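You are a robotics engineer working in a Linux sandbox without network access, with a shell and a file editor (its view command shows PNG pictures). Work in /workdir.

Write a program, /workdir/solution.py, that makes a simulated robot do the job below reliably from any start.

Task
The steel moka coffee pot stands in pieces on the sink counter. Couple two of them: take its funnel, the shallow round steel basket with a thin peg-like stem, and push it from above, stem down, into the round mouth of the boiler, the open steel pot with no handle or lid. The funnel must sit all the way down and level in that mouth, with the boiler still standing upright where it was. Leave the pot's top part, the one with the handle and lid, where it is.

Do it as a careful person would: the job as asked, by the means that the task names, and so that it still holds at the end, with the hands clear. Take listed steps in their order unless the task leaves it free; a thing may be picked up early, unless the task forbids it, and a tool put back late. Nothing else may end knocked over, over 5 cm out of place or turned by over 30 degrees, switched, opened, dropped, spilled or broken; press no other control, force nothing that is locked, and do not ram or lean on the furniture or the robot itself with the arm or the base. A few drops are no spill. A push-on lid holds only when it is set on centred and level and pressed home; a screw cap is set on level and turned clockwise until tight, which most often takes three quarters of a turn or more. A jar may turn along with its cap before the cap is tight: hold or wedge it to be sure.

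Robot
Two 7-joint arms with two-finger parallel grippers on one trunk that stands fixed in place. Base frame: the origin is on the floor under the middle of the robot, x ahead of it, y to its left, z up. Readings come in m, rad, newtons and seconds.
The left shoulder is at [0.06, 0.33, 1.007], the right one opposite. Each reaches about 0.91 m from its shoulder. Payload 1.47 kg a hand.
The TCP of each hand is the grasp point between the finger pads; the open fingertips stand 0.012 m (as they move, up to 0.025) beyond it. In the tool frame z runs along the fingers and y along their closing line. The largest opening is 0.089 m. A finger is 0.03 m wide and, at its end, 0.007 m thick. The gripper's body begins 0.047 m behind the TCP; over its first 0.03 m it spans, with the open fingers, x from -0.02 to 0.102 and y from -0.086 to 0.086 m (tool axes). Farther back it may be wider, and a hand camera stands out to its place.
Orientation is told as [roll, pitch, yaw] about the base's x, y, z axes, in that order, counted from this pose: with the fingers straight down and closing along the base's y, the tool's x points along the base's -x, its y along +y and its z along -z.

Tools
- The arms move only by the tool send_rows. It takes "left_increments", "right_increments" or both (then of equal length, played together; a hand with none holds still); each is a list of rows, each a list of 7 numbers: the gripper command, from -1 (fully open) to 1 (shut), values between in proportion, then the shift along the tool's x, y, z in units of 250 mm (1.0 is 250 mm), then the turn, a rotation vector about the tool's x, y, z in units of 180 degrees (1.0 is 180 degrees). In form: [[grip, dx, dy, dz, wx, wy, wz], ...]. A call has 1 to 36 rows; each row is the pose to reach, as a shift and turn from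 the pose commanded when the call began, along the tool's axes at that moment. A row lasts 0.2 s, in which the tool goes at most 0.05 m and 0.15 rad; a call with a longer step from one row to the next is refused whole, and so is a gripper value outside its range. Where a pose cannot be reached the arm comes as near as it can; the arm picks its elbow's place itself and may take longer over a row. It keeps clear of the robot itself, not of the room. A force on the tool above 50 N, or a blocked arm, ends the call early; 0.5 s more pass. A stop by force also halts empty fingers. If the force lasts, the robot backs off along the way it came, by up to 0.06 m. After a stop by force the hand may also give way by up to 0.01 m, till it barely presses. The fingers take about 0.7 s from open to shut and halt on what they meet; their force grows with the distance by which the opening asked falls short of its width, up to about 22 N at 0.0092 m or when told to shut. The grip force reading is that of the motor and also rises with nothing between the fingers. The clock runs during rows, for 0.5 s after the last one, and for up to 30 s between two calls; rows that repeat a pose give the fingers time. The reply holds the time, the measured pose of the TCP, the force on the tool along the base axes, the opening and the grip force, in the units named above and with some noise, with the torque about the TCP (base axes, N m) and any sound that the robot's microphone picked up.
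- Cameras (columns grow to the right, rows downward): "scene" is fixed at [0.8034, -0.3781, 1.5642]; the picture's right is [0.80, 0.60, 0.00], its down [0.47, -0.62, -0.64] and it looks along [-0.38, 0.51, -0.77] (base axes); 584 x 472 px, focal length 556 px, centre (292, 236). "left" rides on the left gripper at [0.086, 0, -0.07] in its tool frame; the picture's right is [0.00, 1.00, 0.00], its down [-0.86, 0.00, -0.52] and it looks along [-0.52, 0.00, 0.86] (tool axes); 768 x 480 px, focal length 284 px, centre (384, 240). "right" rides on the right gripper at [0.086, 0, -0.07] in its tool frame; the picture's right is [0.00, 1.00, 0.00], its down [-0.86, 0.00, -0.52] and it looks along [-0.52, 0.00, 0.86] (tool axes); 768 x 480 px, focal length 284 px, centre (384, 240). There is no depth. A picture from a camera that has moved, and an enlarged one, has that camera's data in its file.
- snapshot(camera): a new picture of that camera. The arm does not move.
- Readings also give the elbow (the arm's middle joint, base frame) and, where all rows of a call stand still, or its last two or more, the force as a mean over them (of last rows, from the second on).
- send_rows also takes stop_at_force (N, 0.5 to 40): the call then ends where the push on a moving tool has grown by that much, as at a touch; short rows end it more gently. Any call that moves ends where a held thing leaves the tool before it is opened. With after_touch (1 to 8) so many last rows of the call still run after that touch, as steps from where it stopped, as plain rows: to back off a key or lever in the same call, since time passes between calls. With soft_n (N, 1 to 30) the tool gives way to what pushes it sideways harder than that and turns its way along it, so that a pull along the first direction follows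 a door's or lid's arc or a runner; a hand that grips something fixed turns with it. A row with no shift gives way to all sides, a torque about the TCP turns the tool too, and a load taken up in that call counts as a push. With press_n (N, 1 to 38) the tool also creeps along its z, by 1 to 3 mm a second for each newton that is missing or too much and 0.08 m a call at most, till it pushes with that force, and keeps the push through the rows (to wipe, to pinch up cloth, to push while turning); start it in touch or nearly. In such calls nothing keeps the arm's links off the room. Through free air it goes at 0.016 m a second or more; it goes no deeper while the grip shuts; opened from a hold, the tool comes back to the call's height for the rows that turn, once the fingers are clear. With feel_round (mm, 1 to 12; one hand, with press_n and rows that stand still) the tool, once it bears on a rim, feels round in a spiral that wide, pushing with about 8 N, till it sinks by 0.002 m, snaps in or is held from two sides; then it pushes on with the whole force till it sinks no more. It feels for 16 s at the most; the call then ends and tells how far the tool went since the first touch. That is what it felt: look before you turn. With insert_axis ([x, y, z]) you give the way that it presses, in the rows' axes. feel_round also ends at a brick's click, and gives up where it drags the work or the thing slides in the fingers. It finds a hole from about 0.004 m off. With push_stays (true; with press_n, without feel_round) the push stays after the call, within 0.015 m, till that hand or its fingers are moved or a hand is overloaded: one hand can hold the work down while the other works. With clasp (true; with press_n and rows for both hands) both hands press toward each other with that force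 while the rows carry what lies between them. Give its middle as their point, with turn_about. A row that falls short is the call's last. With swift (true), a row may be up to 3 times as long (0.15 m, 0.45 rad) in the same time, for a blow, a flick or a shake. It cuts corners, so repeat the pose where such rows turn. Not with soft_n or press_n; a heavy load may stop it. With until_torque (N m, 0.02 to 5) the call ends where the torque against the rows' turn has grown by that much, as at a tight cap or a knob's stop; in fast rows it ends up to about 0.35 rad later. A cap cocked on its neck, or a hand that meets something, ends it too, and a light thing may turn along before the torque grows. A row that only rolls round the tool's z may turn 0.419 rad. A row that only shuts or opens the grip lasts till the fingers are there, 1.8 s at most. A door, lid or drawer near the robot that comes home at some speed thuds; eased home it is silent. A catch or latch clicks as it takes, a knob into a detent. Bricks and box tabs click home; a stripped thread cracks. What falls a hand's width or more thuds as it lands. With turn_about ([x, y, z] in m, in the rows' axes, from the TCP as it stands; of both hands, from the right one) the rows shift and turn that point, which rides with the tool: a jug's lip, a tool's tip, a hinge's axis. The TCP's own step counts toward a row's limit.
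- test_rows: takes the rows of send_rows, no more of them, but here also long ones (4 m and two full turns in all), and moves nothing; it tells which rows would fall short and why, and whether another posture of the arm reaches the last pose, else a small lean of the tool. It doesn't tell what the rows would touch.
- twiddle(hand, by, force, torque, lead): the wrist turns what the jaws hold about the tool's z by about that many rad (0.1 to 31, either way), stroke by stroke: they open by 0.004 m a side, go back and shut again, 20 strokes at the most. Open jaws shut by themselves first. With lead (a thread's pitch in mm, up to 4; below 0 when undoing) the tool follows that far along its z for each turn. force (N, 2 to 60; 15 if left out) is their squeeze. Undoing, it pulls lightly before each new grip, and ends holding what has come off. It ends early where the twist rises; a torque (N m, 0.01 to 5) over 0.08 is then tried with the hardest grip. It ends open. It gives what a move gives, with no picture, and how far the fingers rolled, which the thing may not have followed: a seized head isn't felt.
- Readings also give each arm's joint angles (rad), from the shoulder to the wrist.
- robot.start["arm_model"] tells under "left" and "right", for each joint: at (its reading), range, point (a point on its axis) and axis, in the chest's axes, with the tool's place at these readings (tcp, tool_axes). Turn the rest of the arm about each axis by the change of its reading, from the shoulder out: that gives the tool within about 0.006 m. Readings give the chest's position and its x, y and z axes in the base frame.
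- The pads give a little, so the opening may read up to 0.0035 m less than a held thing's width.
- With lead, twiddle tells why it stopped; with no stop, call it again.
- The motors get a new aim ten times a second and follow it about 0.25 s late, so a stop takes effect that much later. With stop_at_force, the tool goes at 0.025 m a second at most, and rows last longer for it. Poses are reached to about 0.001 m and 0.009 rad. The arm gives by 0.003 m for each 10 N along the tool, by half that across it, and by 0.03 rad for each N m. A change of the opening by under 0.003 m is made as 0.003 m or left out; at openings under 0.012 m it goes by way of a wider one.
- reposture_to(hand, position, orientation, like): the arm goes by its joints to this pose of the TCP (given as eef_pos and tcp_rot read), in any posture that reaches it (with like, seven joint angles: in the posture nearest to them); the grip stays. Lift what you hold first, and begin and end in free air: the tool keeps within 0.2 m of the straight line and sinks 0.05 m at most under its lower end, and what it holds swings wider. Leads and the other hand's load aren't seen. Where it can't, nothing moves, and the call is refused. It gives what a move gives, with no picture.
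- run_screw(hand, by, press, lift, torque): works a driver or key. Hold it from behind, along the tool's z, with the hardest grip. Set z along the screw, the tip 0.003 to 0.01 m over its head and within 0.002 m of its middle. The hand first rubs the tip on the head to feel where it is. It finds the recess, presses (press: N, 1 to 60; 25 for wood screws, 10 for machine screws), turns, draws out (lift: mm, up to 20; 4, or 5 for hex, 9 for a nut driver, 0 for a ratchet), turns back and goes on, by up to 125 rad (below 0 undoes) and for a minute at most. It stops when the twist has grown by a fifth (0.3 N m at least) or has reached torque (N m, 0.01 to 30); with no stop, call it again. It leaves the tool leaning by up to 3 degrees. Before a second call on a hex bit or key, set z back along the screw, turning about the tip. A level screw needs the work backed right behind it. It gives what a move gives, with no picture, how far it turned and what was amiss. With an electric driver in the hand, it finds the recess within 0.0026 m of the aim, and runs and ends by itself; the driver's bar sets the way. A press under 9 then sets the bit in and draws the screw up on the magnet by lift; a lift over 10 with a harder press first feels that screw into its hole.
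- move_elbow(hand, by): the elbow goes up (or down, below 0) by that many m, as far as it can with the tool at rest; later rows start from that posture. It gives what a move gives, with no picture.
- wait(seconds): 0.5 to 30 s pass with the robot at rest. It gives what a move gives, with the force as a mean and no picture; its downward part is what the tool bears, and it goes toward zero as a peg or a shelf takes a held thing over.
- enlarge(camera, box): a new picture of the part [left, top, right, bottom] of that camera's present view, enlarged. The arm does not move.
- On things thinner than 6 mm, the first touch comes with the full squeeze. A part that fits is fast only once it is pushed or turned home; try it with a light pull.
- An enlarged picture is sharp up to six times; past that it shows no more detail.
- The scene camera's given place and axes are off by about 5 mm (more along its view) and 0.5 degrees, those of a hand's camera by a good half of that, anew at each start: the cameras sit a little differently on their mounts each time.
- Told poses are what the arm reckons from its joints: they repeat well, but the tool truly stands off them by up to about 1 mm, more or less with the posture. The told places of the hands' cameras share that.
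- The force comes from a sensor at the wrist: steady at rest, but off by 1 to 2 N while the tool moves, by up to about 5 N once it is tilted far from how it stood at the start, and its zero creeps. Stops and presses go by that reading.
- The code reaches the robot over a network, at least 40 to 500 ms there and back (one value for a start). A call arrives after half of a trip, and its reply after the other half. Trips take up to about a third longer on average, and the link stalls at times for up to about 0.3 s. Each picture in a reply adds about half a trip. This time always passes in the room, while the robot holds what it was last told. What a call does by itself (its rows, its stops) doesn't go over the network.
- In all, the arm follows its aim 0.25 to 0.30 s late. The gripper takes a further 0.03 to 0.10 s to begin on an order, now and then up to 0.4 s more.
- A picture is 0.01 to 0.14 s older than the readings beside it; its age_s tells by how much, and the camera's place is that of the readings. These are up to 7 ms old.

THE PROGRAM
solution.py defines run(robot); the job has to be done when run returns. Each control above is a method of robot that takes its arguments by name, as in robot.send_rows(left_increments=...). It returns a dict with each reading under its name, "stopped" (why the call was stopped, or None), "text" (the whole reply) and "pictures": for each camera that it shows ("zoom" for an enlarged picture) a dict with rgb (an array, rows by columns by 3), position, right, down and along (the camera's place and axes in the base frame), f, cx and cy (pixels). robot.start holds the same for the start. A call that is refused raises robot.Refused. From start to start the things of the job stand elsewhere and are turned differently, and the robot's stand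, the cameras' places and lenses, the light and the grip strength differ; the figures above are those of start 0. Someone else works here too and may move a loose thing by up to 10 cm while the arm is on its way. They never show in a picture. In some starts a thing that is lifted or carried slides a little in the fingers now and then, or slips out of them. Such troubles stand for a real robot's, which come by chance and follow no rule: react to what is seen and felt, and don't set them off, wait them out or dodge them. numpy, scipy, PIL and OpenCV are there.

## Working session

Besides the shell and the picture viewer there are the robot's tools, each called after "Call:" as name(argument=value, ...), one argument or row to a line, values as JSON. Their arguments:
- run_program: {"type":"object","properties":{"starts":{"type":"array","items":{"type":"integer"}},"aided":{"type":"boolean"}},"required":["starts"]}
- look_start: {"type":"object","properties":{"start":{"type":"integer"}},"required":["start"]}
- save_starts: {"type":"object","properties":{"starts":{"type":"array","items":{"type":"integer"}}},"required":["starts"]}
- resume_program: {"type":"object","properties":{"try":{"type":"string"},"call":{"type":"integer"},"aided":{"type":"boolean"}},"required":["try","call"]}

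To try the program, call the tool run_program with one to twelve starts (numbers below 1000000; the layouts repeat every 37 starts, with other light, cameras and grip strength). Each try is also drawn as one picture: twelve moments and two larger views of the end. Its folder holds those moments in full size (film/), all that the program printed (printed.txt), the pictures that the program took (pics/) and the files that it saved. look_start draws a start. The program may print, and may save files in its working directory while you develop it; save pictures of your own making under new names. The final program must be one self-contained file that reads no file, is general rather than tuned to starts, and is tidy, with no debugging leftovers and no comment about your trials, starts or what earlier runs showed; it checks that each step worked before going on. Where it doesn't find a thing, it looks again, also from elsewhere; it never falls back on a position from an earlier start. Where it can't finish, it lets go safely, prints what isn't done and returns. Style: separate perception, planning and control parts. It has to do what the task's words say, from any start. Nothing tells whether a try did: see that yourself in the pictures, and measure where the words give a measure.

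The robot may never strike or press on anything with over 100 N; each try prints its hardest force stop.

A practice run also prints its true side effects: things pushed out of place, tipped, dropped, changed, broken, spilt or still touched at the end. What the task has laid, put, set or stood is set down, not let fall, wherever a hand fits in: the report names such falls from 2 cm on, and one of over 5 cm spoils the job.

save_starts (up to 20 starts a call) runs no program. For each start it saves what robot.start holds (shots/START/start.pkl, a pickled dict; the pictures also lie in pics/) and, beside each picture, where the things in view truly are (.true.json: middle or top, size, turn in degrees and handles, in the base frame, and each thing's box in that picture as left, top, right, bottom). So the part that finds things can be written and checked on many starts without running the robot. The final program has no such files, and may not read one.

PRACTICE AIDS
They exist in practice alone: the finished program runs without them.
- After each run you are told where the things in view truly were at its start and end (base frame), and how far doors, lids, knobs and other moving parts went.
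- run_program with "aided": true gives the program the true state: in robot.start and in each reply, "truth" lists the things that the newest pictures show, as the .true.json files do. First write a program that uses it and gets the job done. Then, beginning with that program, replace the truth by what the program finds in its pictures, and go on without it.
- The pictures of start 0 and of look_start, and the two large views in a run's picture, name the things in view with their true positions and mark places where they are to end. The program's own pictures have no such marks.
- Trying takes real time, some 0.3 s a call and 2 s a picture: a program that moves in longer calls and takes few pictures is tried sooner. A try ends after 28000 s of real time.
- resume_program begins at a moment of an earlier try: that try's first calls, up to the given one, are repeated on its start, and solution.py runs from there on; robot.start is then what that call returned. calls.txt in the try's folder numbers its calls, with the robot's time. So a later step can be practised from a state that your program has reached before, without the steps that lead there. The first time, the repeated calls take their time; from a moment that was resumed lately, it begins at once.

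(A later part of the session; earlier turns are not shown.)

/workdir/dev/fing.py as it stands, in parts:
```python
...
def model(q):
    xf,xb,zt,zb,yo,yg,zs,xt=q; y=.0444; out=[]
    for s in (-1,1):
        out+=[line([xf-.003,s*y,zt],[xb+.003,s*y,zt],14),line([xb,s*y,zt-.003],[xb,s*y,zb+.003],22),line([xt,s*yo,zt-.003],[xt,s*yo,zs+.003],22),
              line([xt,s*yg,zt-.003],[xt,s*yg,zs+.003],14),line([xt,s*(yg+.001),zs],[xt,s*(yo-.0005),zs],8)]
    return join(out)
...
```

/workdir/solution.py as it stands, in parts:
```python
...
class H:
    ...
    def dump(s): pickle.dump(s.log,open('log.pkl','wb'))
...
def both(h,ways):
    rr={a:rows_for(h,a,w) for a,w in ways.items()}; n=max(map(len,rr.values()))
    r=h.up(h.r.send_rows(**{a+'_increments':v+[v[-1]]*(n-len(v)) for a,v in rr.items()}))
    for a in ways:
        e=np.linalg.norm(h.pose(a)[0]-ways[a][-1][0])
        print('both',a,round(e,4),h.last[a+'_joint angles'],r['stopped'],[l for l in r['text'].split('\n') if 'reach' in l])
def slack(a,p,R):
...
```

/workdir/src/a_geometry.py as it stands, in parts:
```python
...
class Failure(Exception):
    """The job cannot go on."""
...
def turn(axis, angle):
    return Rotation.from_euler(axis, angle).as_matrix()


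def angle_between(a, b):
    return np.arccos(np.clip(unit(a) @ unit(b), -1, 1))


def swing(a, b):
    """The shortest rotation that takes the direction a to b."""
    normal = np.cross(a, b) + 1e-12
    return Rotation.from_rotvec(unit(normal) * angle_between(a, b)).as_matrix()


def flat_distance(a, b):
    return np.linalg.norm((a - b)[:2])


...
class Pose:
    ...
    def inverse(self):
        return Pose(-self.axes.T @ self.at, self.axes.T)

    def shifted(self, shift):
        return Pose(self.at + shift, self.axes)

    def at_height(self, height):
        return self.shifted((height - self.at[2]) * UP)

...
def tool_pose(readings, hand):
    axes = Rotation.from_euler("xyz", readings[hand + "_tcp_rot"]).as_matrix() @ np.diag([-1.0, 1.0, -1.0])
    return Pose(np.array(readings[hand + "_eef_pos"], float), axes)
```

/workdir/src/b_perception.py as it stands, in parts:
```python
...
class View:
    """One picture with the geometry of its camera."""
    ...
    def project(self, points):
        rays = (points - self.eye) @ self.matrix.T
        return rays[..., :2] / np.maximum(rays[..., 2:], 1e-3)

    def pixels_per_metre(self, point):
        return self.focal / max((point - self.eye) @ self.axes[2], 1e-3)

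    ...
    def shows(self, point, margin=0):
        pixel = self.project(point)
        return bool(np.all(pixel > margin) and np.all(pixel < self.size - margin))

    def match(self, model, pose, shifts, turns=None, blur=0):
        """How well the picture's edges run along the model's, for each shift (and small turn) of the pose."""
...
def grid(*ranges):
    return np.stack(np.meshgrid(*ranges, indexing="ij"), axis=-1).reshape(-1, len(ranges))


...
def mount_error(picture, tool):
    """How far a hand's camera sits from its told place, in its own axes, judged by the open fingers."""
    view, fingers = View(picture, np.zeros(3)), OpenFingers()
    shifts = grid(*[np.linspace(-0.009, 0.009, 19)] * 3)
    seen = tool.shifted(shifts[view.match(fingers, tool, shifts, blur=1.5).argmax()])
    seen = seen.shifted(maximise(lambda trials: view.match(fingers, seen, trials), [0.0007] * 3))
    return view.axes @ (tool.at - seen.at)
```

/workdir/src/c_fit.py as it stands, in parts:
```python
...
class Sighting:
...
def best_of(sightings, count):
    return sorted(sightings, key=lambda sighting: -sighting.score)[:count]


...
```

```bash
cd /workdir; cat > src/d_eyes.py <<'E'


SEARCH_X, SEARCH_Y = np.arange(0.2, 1.1, 0.003), np.arange(-0.6, 0.7, 0.003)
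SURE_SCORE, FAIR_SCORE = 0.5, 0.4


def score_map(view, model, rest, tile=32):
    """The match of a resting pose at each place of the search grid."""
    scores = np.zeros((len(SEARCH_X), len(SEARCH_Y)), np.float32)
    for i in range(0, len(SEARCH_X), tile):
        for j in range(0, len(SEARCH_Y), tile):
            places = grid(SEARCH_X[i:i + tile], SEARCH_Y[j:j + tile], [0.0])
            middle = places.mean(axis=0)
            if view.shows(rest.at + middle, margin=-40):
                patch = scores[i:i + tile, j:j + tile]
                patch[:] = view.match(model, rest.shifted(middle), places - middle, blur=1).reshape(patch.shape)
    return scores


def likely_poses(views, model, rests, count):
    """The resting poses that the views support best together, each at a place of its own."""
    totals = np.array([sum(ndimage.maximum_filter(score_map(view, model, rest), 9 if camera == "scene" else 5)
                           for camera, view in views.items()) for rest in rests])
    poses = []
    for _ in range(count):
        peak = np.argwhere(totals == totals.max())
        which, (i, j) = peak[0, 0], np.round(np.median(peak[:, 1:], axis=0)).astype(int)
        poses.append(rests[which].shifted(np.array([SEARCH_X[i], SEARCH_Y[j], 0])))
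        totals[:, max(i - 8, 0):i + 9, max(j - 8, 0):j + 9] = 0
    return poses


class Eyes:
    """Takes the pictures and finds the parts in them."""

    def __init__(self, robot):
        self.robot = robot
        self.errors = {hand: mount_error(robot.start["pictures"][hand], tool_pose(robot.start, hand))
                       for hand in HANDS}
        self.errors["scene"] = np.zeros(3)

    def look(self, camera):
        return View(self.robot.snapshot(camera=camera)["pictures"][camera], self.errors[camera])

    def close_up(self, camera, view, point):
        """The view itself if the point is near, else an enlargement round it; None if it is out of the picture."""
        if not view.shows(point, margin=5):
            return None
        scale = view.pixels_per_metre(point)
        if scale > 1500:
            return view
        half = 0.08 * scale * np.array([[-1], [1]])
        box = np.clip(view.project(point) + half, 0, view.size).astype(int).ravel().tolist()
        return View(self.robot.enlarge(camera=camera, box=box)["pictures"]["zoom"], self.errors[camera])

    def track(self, camera, model, guesses, reach, rise=0.0, tilts=False, view=None):
        """Fits a part near the guesses in a new picture, or in the given one."""
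        view = self.close_up(camera, view or self.look(camera), guesses[0].at)
        return fit(view, model, guesses, reach, rise, tilts) if view else Sighting(guesses[0], 0.0)

    def search(self, views, model, rests):
        """Where on the counter the part is, or None."""
        for guess in likely_poses(views, model, rests, count=4):
            sightings = {camera: self.track(camera, model, [guess], 0.02, 0.004, view=view)
                         for camera, view in views.items()}
            sure = {camera: seen for camera, seen in sightings.items() if seen.score > SURE_SCORE}
            if sure:
                return best_of([seen for camera, seen in sure.items() if camera in HANDS] or sure.values(), 1)[0].pose
        return None


class Watch:
    """Tells from cameras that stand still whether the boiler stays in its place while the hand hides it."""

    def __init__(self, eyes, cameras, boiler):
        self.eyes = eyes
        sightings = {camera: eyes.track(camera, BOILER, [boiler], 0.02, 0.008) for camera in cameras}
        self.first = {camera: seen for camera, seen in sightings.items() if seen.score > FAIR_SCORE}

    def sees_no_change(self):
        for camera, first in self.first.items():
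            seen = self.eyes.track(camera, BOILER, [first.pose], 0.012)
            if seen.score > 0.3 * first.score and flat_distance(seen.pose.at, first.pose.at) < 0.002:
                return True
        return not self.first
E
cat > src/e_planning.py <<'E'


# ----------------------------------------------------------------------------------------------------
# Planning: hand poses from part poses
# ----------------------------------------------------------------------------------------------------

SHOULDERS = {hand: np.array([0.06, 0.33 * SIDE[hand], 1.007]) for hand in HANDS}
GRIP_DEPTH = 0.007
CARRY_HEIGHT = 0.12
LOOK_HEIGHT = 0.075
BEST_LEAN = np.radians(35)

# Places of the left hand as (x, y, z, heading, lean); the right hand takes their mirror image.
LOOKOUTS = [(0.42, 0.25, 1.18, -0.3, 0.87), (0.5, 0.38, 1.2, -0.5, 0.7), (0.36, 0.17, 1.22, 0.3, 0.7)]


def tool_axes(heading, lean):
    """The fingers point down, leaning towards the heading, with the camera on the upper side."""
    return turn("z", heading) @ turn("y", -lean) @ np.diag([1.0, -1.0, -1.0])


def bearing(origin, point):
    return np.arctan2(point[1] - origin[1], point[0] - origin[0])


def lookout(hand, place):
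    x, y, z, heading, lean = place
    return Pose(np.array([x, SIDE[hand] * y, z]), tool_axes(SIDE[hand] * heading, lean))


def unwinding(hand, tool, wrist_angle):
    """A pose half way to the first lookout, on the side to which the wrist has room to roll."""
    heading = np.sign(wrist_angle) * SIDE[hand] * np.pi / 2
    return Pose((tool.at + lookout(hand, LOOKOUTS[0]).at) / 2, tool_axes(heading, 0))


def watch_post(hand, boiler):
    """Where the free hand is out of the way and has the boiler in view."""
    at = np.array([0.36, SIDE[hand] * 0.5, 1.2])
    return Pose(at, tool_axes(np.clip(bearing(at, boiler.at), -0.8, 0.8), 0.95))


def spare_reach(hand, tool):
    """How much farther the arm could stretch at this pose."""
    wrist = tool.at - 0.247 * tool.z - SHOULDERS[hand]
    along = wrist @ tool.z
    return 0.649 - np.hypot(along, np.linalg.norm(wrist - along * tool.z) - 0.076)


def above(hand, point, height, lean):
    """The tool over a point, leaning away from its shoulder."""
    return Pose(point + height * UP, tool_axes(bearing(SHOULDERS[hand], point), lean))


def steepest_above(hand, point, height):
    """The tool over a point, leaning no more than its reach asks for."""
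    for lean in np.arange(BEST_LEAN, 1.3, 0.05):
        tool = above(hand, point, height, lean)
        if spare_reach(hand, tool) > 0.02:
            break
    return tool


def choose_hand(funnel, boiler):
    """The hand and the lean with which both parts are in reach."""
    for lean in np.arange(BEST_LEAN, 1.25, 0.05):
        spare = {hand: min(spare_reach(hand, above(hand, part.at, CARRY_HEIGHT, lean)) for part in (funnel, boiler))
                 for hand in HANDS}
        hand = max(spare, key=spare.get)
        if spare[hand] > 0.02:
            return hand, lean
    raise Failure("neither hand reaches both the funnel and the boiler")


def holding(hand, held, rim):
    """The tool's pose that holds the funnel upright with the middle of its rim at the given point."""
    level = swing(held.z, UP)
    facing = level @ np.array([0.0, 1.0, 0.0])
    axes = turn("z", bearing(SHOULDERS[hand], rim) - np.pi / 2 - np.arctan2(facing[1], facing[0])) @ level
    return Pose(rim - axes @ held.at, axes)


def fingertip_drop(tool, length):
    """How far the lowest corner of the fingers, `length` beyond the grasp point, lies below that point."""
    return length * -tool.z[2] + 0.015 * abs(tool.axes[2, 0])


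def slid_poses(held):
    """Where the funnel may be in the fingers after a slide along its axis or a swing between the pads."""
    return [Pose(turn("y", angle) @ (held.at - slide * held.z), turn("y", angle) @ held.axes)
            for slide in (0, 0.01, 0.02) for angle in (0, -0.15, 0.15)]
E
cat > src/f_control.py <<'E'


# ----------------------------------------------------------------------------------------------------
# Control: rows for the arms
# ----------------------------------------------------------------------------------------------------

OPEN, SHUT = -1.0, 1.0
MOST_ROWS = 36


class Setback(Exception):
    """A step did not work; the job may go on after a new look."""


def steps_between(start, end, step):
    rotation = Rotation.from_matrix(start.axes.T @ end.axes).as_rotvec()
    count = max(1, int(np.ceil(max(np.linalg.norm(end.at - start.at) / step, np.linalg.norm(rotation) / 0.13))))
    return [Pose(start.at + share * (end.at - start.at), start.axes @ Rotation.from_rotvec(share * rotation).as_matrix())
            for share in np.arange(1, count + 1) / count]


class Arms:
    """Moves the hands and keeps their newest readings."""

    def __init__(self, robot):
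        self.robot = robot
        self.readings = dict(robot.start)
        self.grips = dict.fromkeys(HANDS, OPEN)

    def pose(self, hand):
        return tool_pose(self.readings, hand)

    def width(self, hand):
        return self.readings[hand + "_gripper_width"]

    def rows(self, hand, poses):
        back = self.pose(hand).inverse()
        steps = [back @ pose for pose in poses]
        return [[self.grips[hand], *(step.at / 0.25).tolist(),
                 *(Rotation.from_matrix(step.axes).as_rotvec() / np.pi).tolist()] for step in steps]

    def send(self, paths, step=0.04, **options):
        """Leads each hand through its list of poses. Returns why the move was stopped, or None."""
        tracks = {hand: [pose for start, end in zip([self.pose(hand)] + path, path)
                         for pose in steps_between(start, end, step)] for hand, path in paths.items()}
        length = max(map(len, tracks.values()))
        tracks = {hand: track + track[-1:] * (length - len(track)) for hand, track in tracks.items()}
        for first in range(0, length, MOST_ROWS):
            rows = {hand + "_increments": self.rows(hand, track[first:first + MOST_ROWS])
                    for hand, track in tracks.items()}
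            self.readings.update(self.robot.send_rows(**rows, **options))
            if self.readings["stopped"]:
                break
        return self.readings["stopped"]

    def move_both(self, paths, step=0.04, **options):
        stopped = self.send(paths, step, **options)
        if stopped:
            raise Setback(f"a move was stopped: {stopped}")
        for hand, path in paths.items():
            if np.linalg.norm(self.pose(hand).at - path[-1].at) > 0.008:
                raise Setback(f"the {hand} hand fell short of its aim")

    def move(self, hand, *path, step=0.04, **options):
        self.move_both({hand: list(path)}, step, **options)

    def touch(self, hand, depth, force):
        """Lowers the hand slowly by `depth` at most, until it pushes with `force`. Tells whether it was stopped."""
        return bool(self.send({hand: [self.pose(hand).shifted(-depth * UP)]}, 0.002, stop_at_force=force))

    def grip(self, hand, command):
        self.grips[hand] = command
        self.send({hand: [self.pose(hand)]})
E
cat > src/g_job.py <<'E'


# ----------------------------------------------------------------------------------------------------
# The job
# ----------------------------------------------------------------------------------------------------

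UPRIGHT_FUNNEL = [Pose((COUNTER_HEIGHT + FUNNEL_HEIGHT) * UP, np.eye(3))]
UPRIGHT_BOILER = [Pose((COUNTER_HEIGHT + BOILER_HEIGHT) * UP, turn("z", share * BOILER.period))
                  for share in np.arange(3) / 3]


def other(hand):
    return HANDS[1 - HANDS.index(hand)]


class Job:
    def __init__(self, robot):
        self.arms, self.eyes = Arms(robot), Eyes(robot)
        self.hand = HANDS[0]
        self.boiler = self.watch = self.held = None

    @property
    def tool(self):
        return self.arms.pose(self.hand)

    def do(self):
        self.arms.move_both({hand: [unwinding(hand, self.arms.pose(hand), self.arms.readings[hand + "_joint angles"][6])]
                             for hand in HANDS})
        for _ in range(4):
            try:
                funnel = self.survey()
                if flat_distance(funnel.at, self.boiler.at) > 0.03:
                    self.hand, lean = choose_hand(funnel, self.boiler)
                    self.arms.move_both({other(self.hand): [watch_post(other(self.hand), self.boiler)],
                                         self.hand: [above(self.hand, self.boiler.at, CARRY_HEIGHT, lean)]})
                    self.measure_boiler()
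                    self.pick(funnel, lean)
                    self.insert()
                self.push_home()
                return
            except Setback as setback:
                print(f"Looking again, as {setback}.")
                self.clear_hand()
        raise Failure("it did not work in several attempts")

    def survey(self):
        for place in LOOKOUTS:
            self.arms.move_both({hand: [lookout(hand, place)] for hand in HANDS})
            views = {camera: self.eyes.look(camera) for camera in (*HANDS, "scene")}
            self.boiler = self.eyes.search(views, BOILER, UPRIGHT_BOILER)
            funnel = self.eyes.search(views, FUNNEL, UPRIGHT_FUNNEL)
            if self.boiler and funnel:
                return funnel
        raise Failure("the funnel was not found" if self.boiler else "the boiler was not found")

    def see(self, model, guess, reach=0.02, rise=0.008):
        seen = self.eyes.track(self.hand, model, [guess], reach, rise)
        if seen.score < FAIR_SCORE:
            raise Setback(f"the {model.name} is no longer where it was")
        return seen.pose

    def measure_boiler(self):
        self.boiler = self.see(BOILER, self.boiler)
        self.watch = Watch(self.eyes, (other(self.hand), "scene"), self.boiler)

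    def pick(self, funnel, lean):
        hand = self.hand
        self.arms.move(hand, above(hand, funnel.at, CARRY_HEIGHT, lean))
        for height in (0.04, -GRIP_DEPTH):
            funnel = self.see(FUNNEL, funnel)
            self.arms.move(hand, above(hand, funnel.at, 0.04, lean), above(hand, funnel.at, height, lean), step=0.02)
        self.held = self.tool.inverse() @ funnel
        self.arms.grip(hand, SHUT)
        self.check_hold()
        self.arms.move(hand, self.tool.shifted(CARRY_HEIGHT * UP), step=0.025)

    def check_hold(self):
        """Measures how the funnel sits in the fingers, and returns its pose in the room."""
        if not 0.06 < self.arms.width(self.hand) < 0.076:
            self.held = None
            raise Setback("the funnel is not between the fingers")
        seen = self.eyes.track(self.hand, FUNNEL, [self.tool @ pose for pose in slid_poses(self.held)], 0.006, 0.004, True)
        if seen.score < FAIR_SCORE:
            raise Setback("the funnel is not seen in the fingers")
        self.held = self.tool.inverse() @ seen.pose
        return seen.pose

    def hold_over_boiler(self, height, step):
        self.arms.move(self.hand, holding(self.hand, self.held, self.boiler.at + height * UP), step=step)

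    def is_lined_up(self, funnel):
        foot = funnel.at - FUNNEL_HEIGHT * funnel.z
        return flat_distance(funnel.at, self.boiler.at) < 0.0018 and flat_distance(foot, self.boiler.at) < 0.0028

    def insert(self):
        hand = self.hand
        self.check_hold()
        self.hold_over_boiler(CARRY_HEIGHT, 0.035)
        self.check_hold()
        if not self.watch.sees_no_change():
            raise Setback("the boiler has been moved")
        for _ in range(5):
            tool = holding(hand, self.held, self.boiler.at)
            gap = max(self.boiler.at[2] - tool.at[2] + fingertip_drop(tool, 0.018), 0)
            self.hold_over_boiler(gap + 0.008, 0.02)
            if not self.is_lined_up(self.check_hold()):
                continue
            if not self.watch.sees_no_change():
                raise Setback("the boiler has been moved")
            touched = self.arms.touch(hand, 0.016, force=3)
            self.arms.move(hand, self.tool.shifted(0.001 * UP))
            if touched and self.is_lined_up(self.check_hold()):
                self.held = None
                self.arms.grip(hand, OPEN)
                return
        raise Setback("the funnel does not line up with the boiler")

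    def look_into_boiler(self):
        self.arms.move(self.hand, self.tool.at_height(self.boiler.at[2] + 0.05),
                       steepest_above(self.hand, self.boiler.at, LOOK_HEIGHT), step=0.025)
        view = self.eyes.look(self.hand)
        boiler = self.eyes.track(self.hand, BOILER, [self.boiler], 0.015, 0.004, view=view)
        funnel = self.eyes.track(self.hand, FUNNEL, [boiler.pose], 0.006, tilts=True, view=view)
        if min(boiler.score, funnel.score) < FAIR_SCORE:
            raise Setback("the funnel is not seen in the boiler")
        self.boiler = boiler.pose
        return funnel.pose

    def push_home(self):
        hand = self.hand
        funnel = self.look_into_boiler()
        self.arms.grip(hand, SHUT)
        tool = steepest_above(hand, funnel.at, 0.03)
        tip = tool.axes @ np.array([-0.015, 0, 0.0245])
        self.arms.move(hand, tool.shifted(-tip), tool.shifted(-tip - 0.04 * UP), step=0.012)
        touched = self.arms.touch(hand, 0.025, force=6)
        depth = self.boiler.at[2] - (self.tool.at + tip)[2]
        self.arms.move(hand, self.tool.shifted(0.06 * UP), step=0.02)
        self.arms.grip(hand, OPEN)
        funnel = self.look_into_boiler()
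        print("depth", depth, touched, "tilt", np.degrees(angle_between(funnel.z, UP)))

    def clear_hand(self):
        if self.held:
            self.held = None
        self.arms.grip(self.hand, OPEN)
        self.arms.send({self.hand: [self.tool.at_height(max(self.tool.at[2], self.boiler.at[2] + CARRY_HEIGHT))]})

    def withdraw(self):
        self.arms.send({hand: [lookout(hand, LOOKOUTS[0])] for hand in HANDS})


def run(robot):
    job = Job(robot)
    try:
        job.do()
        print("The funnel sits all the way down and level in the boiler.")
    except Failure as failure:
        print(f"Not done: the funnel is not seated in the boiler, as {failure}.")
    job.withdraw()
E
cat > dev/shim.py <<'E'


# ---- dev shim ----
import pickle, builtins, traceback
np.set_printoptions(suppress=True, precision=4, linewidth=200)
_trace = open('trace.txt', 'w')
def log(*a): builtins.print(*a, file=_trace, flush=True)
def print(*a): log('PRINT', *a); builtins.print(*a)
TRUTH = {}; LOG = []; SAVE = globals().get('SAVE', False)
def _truth(r):
    for x in r.get('truth') or []:
        if 'centre' in x and x['name'] in ('moka funnel', 'moka pot'): TRUTH[x['name'][5]] = x
def _t(k):
    x = TRUTH.get(k)
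    return f"{k}{x['centre']} t{x['tilt']}" if x else ''
class Spy:
    def __init__(s, robot): s.r = robot; s.start = robot.start; s.Refused = robot.Refused; s.n = 0; _truth(robot.start)
    def __getattr__(s, name):
        def call(**kw):
            r = getattr(s.r, name)(**kw); _truth(r); s.n += 1
            if name in ('send_rows', 'reposture_to'):
                for h in HANDS:
                    if h + '_increments' in kw or kw.get('hand') == h:
                        log(s.n, f"t={r['clock']:.1f}", h[0], len(kw.get(h + '_increments', [])), np.array(r[h + '_eef_pos']), 'F', r[h + '_force'], 'w', r[h + '_gripper_width'], r[h + '_gripper_force'], _t('f'), _t('p'), (r['stopped'] or '')[:90], 'REACH' if 'out of reach' in r['text'] else '', *[l for l in r['text'].split('\n') if 'sound' in l.lower()][:1])
            elif SAVE and r.get('pictures'):
                LOG.append((s.n, kw.get('camera'), {k: dict(p, rgb=cv2.imencode('.png', p['rgb'])[1]) for k, p in r['pictures'].items()}, dict(TRUTH)))
            return r
        return call
_track = Eyes.track
def _tr(self, camera, model, guesses, *a, **k):
    s = _track(self, camera, model, guesses, *a, **k); x = TRUTH.get('f' if model is FUNNEL else 'p')
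    e = ((s.pose.at - s.pose.z * (.043 if model is FUNNEL else .045) - x['centre']) * 1e3).round(1) if x else ''
    log('   ', self.robot.n, 'see', camera, model.name, round(s.score, 2), s.pose.at, 'tilt', round(np.degrees(angle_between(s.pose.z, UP)), 1), 'err', e)
    return s
Eyes.track = _tr
_run = run
def run(robot):
    try: _run(Spy(robot))
    except Exception: log(traceback.format_exc()); raise
    finally:
        if SAVE: pickle.dump(LOG, open('log.pkl', 'wb'))
E
cat > dev/build.sh <<'E'
#!/bin/bash
# build.sh            -> final program;  build.sh dev [extra.py] -> with logging shim
cd /workdir; cat src/*.py > solution.py
if [ "$1" = dev ]; then [ -n "$2" ] && cat $2 >> solution.py; cat dev/shim.py >> solution.py; fi
python -m py_compile solution.py && wc -l solution.py
E
chmod +x dev/build.sh; dev/build.sh dev
```

```text
757 solution.py
```

Call:
run_program(
  starts=[0,15,4],
  aided=true,
)

```text
start 0: the program ran to its end; ended at 73 s after 87 calls; force stops 0; side effects: none; picture: runs/010_start0/film.png
truly, at the start (base frame, m): moka funnel middle [0.673, 0.134, 0.893], turned -71.0 degrees; moka pot top [0.673, -0.131, 0.854], turned -10.0 degrees; moka pot middle [0.673, -0.131, 0.895], turned -10.0 degrees
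truly, at the end (base frame, m): moka funnel middle [0.728, 0.338, 0.738], turned -177.0 degrees; moka pot top [0.673, -0.131, 0.854], turned -10.0 degrees; sponge middle [0.581, -0.429, 0.87]; moka lid middle [0.75, -0.35, 0.976], turned to -0.0 degrees (shut 0.0, open 100.0); moka pot middle [0.673, -0.131, 0.895], turned -10.0 degrees
truly, parts that move: moka lid turns from 0 (shut) to 100 (open) degrees: -0 at the start, -0 to -0 on the way, -0 at the end; kettle lid turns from 0 (shut) to 82 (open) degrees: -0 at the start, -0 to -0 on the way, -0 at the end; kettle switch turns from 0 (shut) to 14 (open) degrees: 0 at the start, 0 to 0 on the way, 0 at the end; sink tap turns from 0 (shut) to 120 (open) degrees: 0 at the start, 0 to 0 on the way, 0 at the end
Looking again, as a move was stopped: stopped in row 5 (right hand): the held thing left the tool; the commanded pose is now the measured one.
Not done: the funnel is not seated in the boiler, as the funnel was not found.

start 15: the program ran to its end; ended at 62 s after 50 calls; force stops 0; side effects: none; picture: runs/010_start15/film.png
truly, at the start (base frame, m): moka funnel middle [0.739, 0.016, 0.893], turned 3.0 degrees; moka pot middle [0.579, -0.024, 0.895], turned -17.0 degrees; moka lid middle [0.65, -0.4, 0.976], turned to -0.0 degrees (shut 0.0, open 100.0); kettle lid middle [0.784, -0.178, 1.065], turned to -0.0 degrees (shut 0.0, open 82.0); sponge middle [0.481, -0.479, 0.87]
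truly, at the end (base frame, m): moka funnel middle [0.577, -0.02, 0.897], turned -4.0 degrees; moka lid middle [0.65, -0.4, 0.976], turned to -0.0 degrees (shut 0.0, open 100.0); kettle lid middle [0.784, -0.178, 1.065], turned to -0.0 degrees (shut 0.0, open 82.0); sponge middle [0.481, -0.479, 0.87]; moka top middle [0.675, -0.4, 0.909], turned 0.0 degrees; moka pot middle [0.579, -0.024, 0.895], turned -17.0 degrees; sink tap middle [0.803, 0.36, 1.053], turned to 0.0 degrees (shut 0.0, open 120.0); electric kettle middle [0.789, -0.205, 0.966], turned -80.0 degrees
truly, parts that move: moka lid turns from 0 (shut) to 100 (open) degrees: -0 at the start, -0 to -0 on the way, -0 at the end; kettle lid turns from 0 (shut) to 82 (open) degrees: -0 at the start, -0 to -0 on the way, -0 at the end; sink tap turns from 0 (shut) to 120 (open) degrees: 0 at the start, 0 to 0 on the way, 0 at the end; kettle switch turns from 0 (shut) to 14 (open) degrees: 0 at the start, 0 to 0 on the way, 0 at the end
depth 0.022556394462130758 True tilt 2.588428519254003
The funnel sits all the way down and level in the boiler.

start 4: the program ran to its end; ended at 47 s after 49 calls; force stops 0; side effects: none; picture: runs/010_start4/film.png
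truly, at the start (base frame, m): moka funnel middle [0.907, 0.181, 0.893], turned -90.0 degrees
truly, at the end (base frame, m): moka funnel middle [0.742, 0.031, 0.897], turned -102.0 degrees; sponge middle [0.631, -0.329, 0.87]; moka lid middle [0.8, -0.25, 0.976], turned to -0.0 degrees (shut 0.0, open 100.0)
truly, parts that move: moka lid turns from 0 (shut) to 100 (open) degrees: -0 at the start, -0 to -0 on the way, -0 at the end; kettle lid turns from 0 (shut) to 82 (open) degrees: -0 at the start, -0 to -0 on the way, -0 at the end; kettle switch turns from 0 (shut) to 14 (open) degrees: 0 at the start, 0 to 0 on the way, 0 at the end
depth 0.02296915843929659 True tilt 0.7148046698253221
The funnel sits all the way down and level in the boiler.
```

```bash
cd /workdir; head -34 runs/010_start0/trace.txt | cut -c1-230; echo; cut -c1-200 runs/010_start15/trace.txt | sed -n '10,60p'
```

```text
1 t=3.4 l 13 [0.3874 0.2095 1.1537] F [0.3, 0.6, -0.1] w 0.0888 0.1 f[0.673, 0.134, 0.893] t0 p[0.673, -0.131, 0.895] t0  
1 t=3.4 r 13 [ 0.393  -0.1942  1.1667] F [-0.1, 0.3, -0.3] w 0.0888 0.1 f[0.673, 0.134, 0.893] t0 p[0.673, -0.131, 0.895] t0  
2 t=6.5 l 12 [0.4195 0.249  1.18  ] F [0.0, -0.6, 1.6] w 0.0888 0.0 f[0.673, 0.134, 0.893] t0 p[0.673, -0.131, 0.895] t0  
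2 t=6.5 r 12 [ 0.4205 -0.251   1.1808] F [0.1, -0.2, -0.1] w 0.0888 0.1 f[0.673, 0.134, 0.893] t0 p[0.673, -0.131, 0.895] t0  
    6 see left boiler 0.89 [ 0.6732 -0.1319  0.9379] tilt 0.0 err [ 0.2 -0.9 -2.1]
    7 see right boiler 0.86 [ 0.6719 -0.1299  0.9399] tilt 0.0 err [-1.1  1.1 -0.1]
    8 see scene boiler 0.88 [ 0.6735 -0.1285  0.9371] tilt 0.0 err [ 0.5  2.5 -2.9]
    9 see left funnel 0.95 [0.6734 0.1339 0.9352] tilt 0.0 err [ 0.4 -0.1 -0.8]
    10 see right funnel 0.97 [0.6709 0.1352 0.9356] tilt 0.0 err [-2.1  1.2 -0.4]
    11 see scene funnel 0.9 [0.6746 0.1371 0.9319] tilt 0.0 err [ 1.6  3.1 -4.1]
12 t=15.2 l 8 [0.3609 0.5007 1.1996] F [-1.1, -0.5, 1.9] w 0.0888 0.0 f[0.673, 0.134, 0.893] t0 p[0.673, -0.131, 0.895] t0  
12 t=15.2 r 8 [ 0.6722 -0.1322  1.0587] F [0.0, -0.4, -0.6] w 0.0888 0.0 f[0.673, 0.134, 0.893] t0 p[0.673, -0.131, 0.895] t0  
    14 see right boiler 0.97 [ 0.6731 -0.1307  0.9409] tilt 0.0 err [0.1 0.3 0.9]
    16 see left boiler 0.82 [ 0.6731 -0.1337  0.9375] tilt 0.0 err [ 0.1 -2.7 -2.5]
    18 see scene boiler 0.71 [ 0.6734 -0.1281  0.9362] tilt 0.0 err [ 0.4  2.9 -3.8]
19 t=20.8 r 7 [0.6716 0.1359 1.0541] F [-0.3, -0.1, -0.4] w 0.0888 0.1 f[0.673, 0.134, 0.893] t0 p[0.673, -0.131, 0.895] t0  
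    21 see right funnel 0.9 [0.6728 0.1342 0.9363] tilt 0.0 err [-0.2  0.2  0.3]
22 t=23.5 r 5 [0.6727 0.1338 0.9763] F [-0.1, -0.4, -0.4] w 0.0888 0.0 f[0.673, 0.134, 0.893] t0 p[0.673, -0.131, 0.895] t0  
    23 see right funnel 0.82 [0.6727 0.1342 0.9359] tilt 0.0 err [-0.3  0.2 -0.1]
24 t=25.5 r 4 [0.6727 0.1344 0.9294] F [-0.5, -0.3, -0.5] w 0.0888 0.0 f[0.673, 0.134, 0.893] t0 p[0.673, -0.131, 0.895] t0  
25 t=27.2 r 1 [0.6727 0.1343 0.9295] F [-0.2, -0.3, -0.3] w 0.0716 21.7 f[0.673, 0.134, 0.893] t0 p[0.673, -0.131, 0.895] t0  
    26 see right funnel 0.83 [0.6729 0.1349 0.936 ] tilt 0.1 err [-0.2  0.8 -0. ]
27 t=29.9 r 5 [0.6719 0.1346 1.0491] F [-0.1, -0.2, -0.5] w 0.0 15.9 f[0.714, 0.348, 0.757] t15 p[0.673, -0.131, 0.895] t0 stopped in row 5 (right hand): the held thing left the tool; the commanded pose is now the 
PRINT Looking again, as a move was stopped: stopped in row 5 (right hand): the held thing left the tool; the commanded pose is now the measured one.
28 t=31.5 r 1 [0.6719 0.1345 1.049 ] F [-0.2, -0.4, -0.6] w 0.0888 0.1 f[0.728, 0.338, 0.738] t65 p[0.673, -0.131, 0.895] t0  
29 t=32.5 r 1 [0.6717 0.1346 1.0606] F [0.0, -0.4, -0.6] w 0.0888 0.1 f[0.728, 0.338, 0.738] t65 p[0.673, -0.131, 0.895] t0  
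30 t=35.6 l 12 [0.4201 0.2498 1.1799] F [0.1, -1.0, 1.1] w 0.0888 0.0 f[0.728, 0.338, 0.738] t65 p[0.673, -0.131, 0.895] t0  
30 t=35.6 r 12 [ 0.4181 -0.2502  1.1789] F [-0.7, -0.6, -0.7] w 0.0888 0.0 f[0.728, 0.338, 0.738] t65 p[0.673, -0.131, 0.895] t0  
    34 see left boiler 0.9 [ 0.673  -0.1317  0.9379] tilt 0.0 err [-0.  -0.7 -2.1]
    35 see right boiler 0.88 [ 0.6722 -0.1301  0.9402] tilt 0.0 err [-0.8  0.9  0.2]
    36 see scene boiler 0.88 [ 0.6735 -0.1285  0.9371] tilt 0.0 err [ 0.5  2.5 -2.9]
    37 see left funnel 0.21 [ 0.6625 -0.1195  0.9457] tilt 0.0 err [ -65.5 -457.5  164.7]
    38 see right funnel 0.27 [ 0.681  -0.1296  0.9391] tilt 0.0 err [ -47.  -467.6  158.1]
    39 see scene funnel 0.28 [ 0.6749 -0.1371  0.943 ] tilt 0.0 err [ -53.1 -475.1  162. ]

    11 see scene funnel 0.84 [0.7414 0.0134 0.9431] tilt 0.0 err [ 2.4 -2.6  7.1]
12 t=16.3 l 9 [ 0.5792 -0.0236  1.0588] F [-0.2, 0.0, -0.1] w 0.0888 0.0 f[0.739, 0.016, 0.893] t0 p[0.579, -0.024, 0.895] t0  
12 t=16.3 r 9 [ 0.3601 -0.4995  1.199 ] F [0.2, 0.3, -0.2] w 0.0888 0.1 f[0.739, 0.016, 0.893] t0 p[0.579, -0.024, 0.895] t0  
    14 see left boiler 0.91 [ 0.5785 -0.0241  0.9392] tilt 0.0 err [-0.5 -0.1 -0.8]
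    16 see right boiler 0.85 [ 0.5803 -0.0237  0.9392] tilt 0.0 err [ 1.3  0.3 -0.8]
    18 see scene boiler 0.8 [ 0.5816 -0.0268  0.948 ] tilt 0.0 err [ 2.6 -2.8  8. ]
19 t=22.1 l 5 [0.7372 0.0127 1.0565] F [-0.2, 0.1, 0.1] w 0.0888 0.0 f[0.739, 0.016, 0.893] t0 p[0.579, -0.024, 0.895] t0  
    21 see left funnel 0.9 [0.7386 0.0155 0.9354] tilt 0.0 err [-0.4 -0.5 -0.6]
22 t=25.9 l 6 [0.7397 0.016  0.9743] F [-0.2, -0.2, -0.1] w 0.0888 0.1 f[0.739, 0.016, 0.893] t0 p[0.579, -0.024, 0.895] t0  
    23 see left funnel 0.86 [0.7382 0.0159 0.9356] tilt 0.0 err [-0.8 -0.1 -0.4]
24 t=28.2 l 4 [0.7379 0.0154 0.9293] F [0.2, 0.5, 0.1] w 0.0888 0.1 f[0.739, 0.016, 0.893] t0 p[0.579, -0.024, 0.895] t0  
25 t=30.1 l 1 [0.7376 0.0152 0.9288] F [-0.1, 0.3, -0.1] w 0.0713 28.0 f[0.739, 0.015, 0.893] t2 p[0.579, -0.024, 0.895] t0  
    26 see left funnel 0.83 [0.7383 0.014  0.9356] tilt 1.9 err [-0.8  0.5 -0.4]
27 t=32.6 l 5 [0.7373 0.0161 1.048 ] F [-0.2, 0.2, -0.9] w 0.0713 27.5 f[0.738, 0.016, 1.012] t2 p[0.579, -0.024, 0.895] t0  
    28 see left funnel 0.85 [0.7375 0.0145 1.056 ] tilt 1.9 err [-1.  -0.3 -1. ]
29 t=35.0 l 5 [ 0.5789 -0.0221  1.0505] F [0.6, 0.3, -0.6] w 0.0707 26.5 f[0.582, -0.026, 1.011] t5 p[0.579, -0.024, 0.895] t0  
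    30 see left funnel 0.77 [ 0.5783 -0.0233  1.0541] tilt 4.6 err [-0.7 -0.1 -0.7]
    32 see right boiler 0.81 [ 0.5803 -0.0238  0.9392] tilt 0.0 err [ 1.3  0.2 -0.8]
33 t=38.4 l 5 [ 0.5793 -0.0231  0.9708] F [0.0, -0.1, -0.4] w 0.0707 26.7 f[0.581, -0.025, 0.932] t1 p[0.579, -0.024, 0.895] t0  
    34 see left funnel 0.85 [ 0.5793 -0.0237  0.9744] tilt 0.9 err [-1.2 -0.1 -0.6]
    36 see right boiler 0.52 [ 0.5803 -0.0238  0.9392] tilt 0.0 err [ 1.3  0.2 -0.8]
37 t=42.3 l 9 [ 0.5795 -0.0231  0.9631] F [0.2, -0.3, 0.6] w 0.0707 27.0 f[0.581, -0.025, 0.924] t1 p[0.579, -0.024, 0.895] t0 stopped in row 7 (left hand): the force on the tool changed by as much as
38 t=43.3 l 1 [ 0.5781 -0.0232  0.9635] F [0.0, -0.1, -0.5] w 0.0707 27.4 f[0.58, -0.025, 0.924] t1 p[0.579, -0.024, 0.895] t0  
    39 see left funnel 0.87 [ 0.5787 -0.0245  0.9669] tilt 0.8 err [-0.9  0.1 -1. ]
40 t=45.3 l 1 [ 0.5785 -0.0234  0.964 ] F [-0.1, 0.1, -0.1] w 0.0883 0.1 f[0.578, -0.024, 0.897] t7 p[0.579, -0.024, 0.895] t0  
41 t=46.9 l 4 [ 0.5795 -0.0243  1.0145] F [0.1, -0.1, -0.1] w 0.0883 0.1 f[0.578, -0.024, 0.897] t7 p[0.579, -0.024, 0.895] t0  
    42 see left boiler 0.82 [ 0.5784 -0.0238  0.9382] tilt 0.0 err [-0.6  0.2 -1.8]
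    42 see left funnel 0.69 [ 0.5802 -0.027   0.9382] tilt 6.2 err [-1.8 -0.6 -1.6]
43 t=49.2 l 1 [ 0.5793 -0.0242  1.0143] F [-0.3, -0.1, -0.1] w 0.0 20.1 f[0.578, -0.024, 0.897] t7 p[0.579, -0.024, 0.895] t0  
44 t=51.2 l 6 [ 0.5789 -0.0264  0.9566] F [0.1, -0.2, 0.0] w 0.0 20.5 f[0.578, -0.024, 0.897] t7 p[0.579, -0.024, 0.895] t0  
45 t=54.2 l 13 [ 0.5785 -0.0262  0.9443] F [-0.2, 0.0, 0.7] w 0.0 20.3 f[0.578, -0.024, 0.897] t7 p[0.579, -0.024, 0.895] t0 stopped in row 11 (left hand): the force on the tool changed by as much as 
46 t=55.6 l 3 [ 0.5786 -0.0263  1.0037] F [0.0, -0.1, -0.2] w 0.0 20.5 f[0.577, -0.02, 0.897] t2 p[0.579, -0.024, 0.895] t0  
47 t=57.2 l 1 [ 0.5791 -0.0262  1.0042] F [-0.1, -0.2, -0.4] w 0.0888 0.1 f[0.577, -0.02, 0.897] t2 p[0.579, -0.024, 0.895] t0  
48 t=58.6 l 3 [ 0.5784 -0.0244  1.0129] F [0.0, 0.0, -0.3] w 0.0888 0.0 f[0.577, -0.02, 0.897] t2 p[0.579, -0.024, 0.895] t0  
    49 see left boiler 0.81 [ 0.5781 -0.0237  0.9385] tilt 0.0 err [-0.9  0.3 -1.5]
    49 see left funnel 0.75 [ 0.5773 -0.0207  0.9385] tilt 2.6 err [-1.6 -0.  -1.4]
PRINT depth 0.022556394462130758 True tilt 2.588428519254003
PRINT The funnel sits all the way down and level in the boiler.
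50 t=61.9 l 9 [0.4197 0.2515 1.1796] F [-0.2, 0.1, -0.6] w 0.0888 0.0 f[0.577, -0.02, 0.897] t2 p[0.579, -0.024, 0.895] t0  
50 t=61.9 r 9 [ 0.4193 -0.2499  1.1799] F [0.3, 0.2, -0.7] w 0.0888 0.1 f[0.577, -0.02, 0.897] t2 p[0.579, -0.024, 0.895] t0  
```

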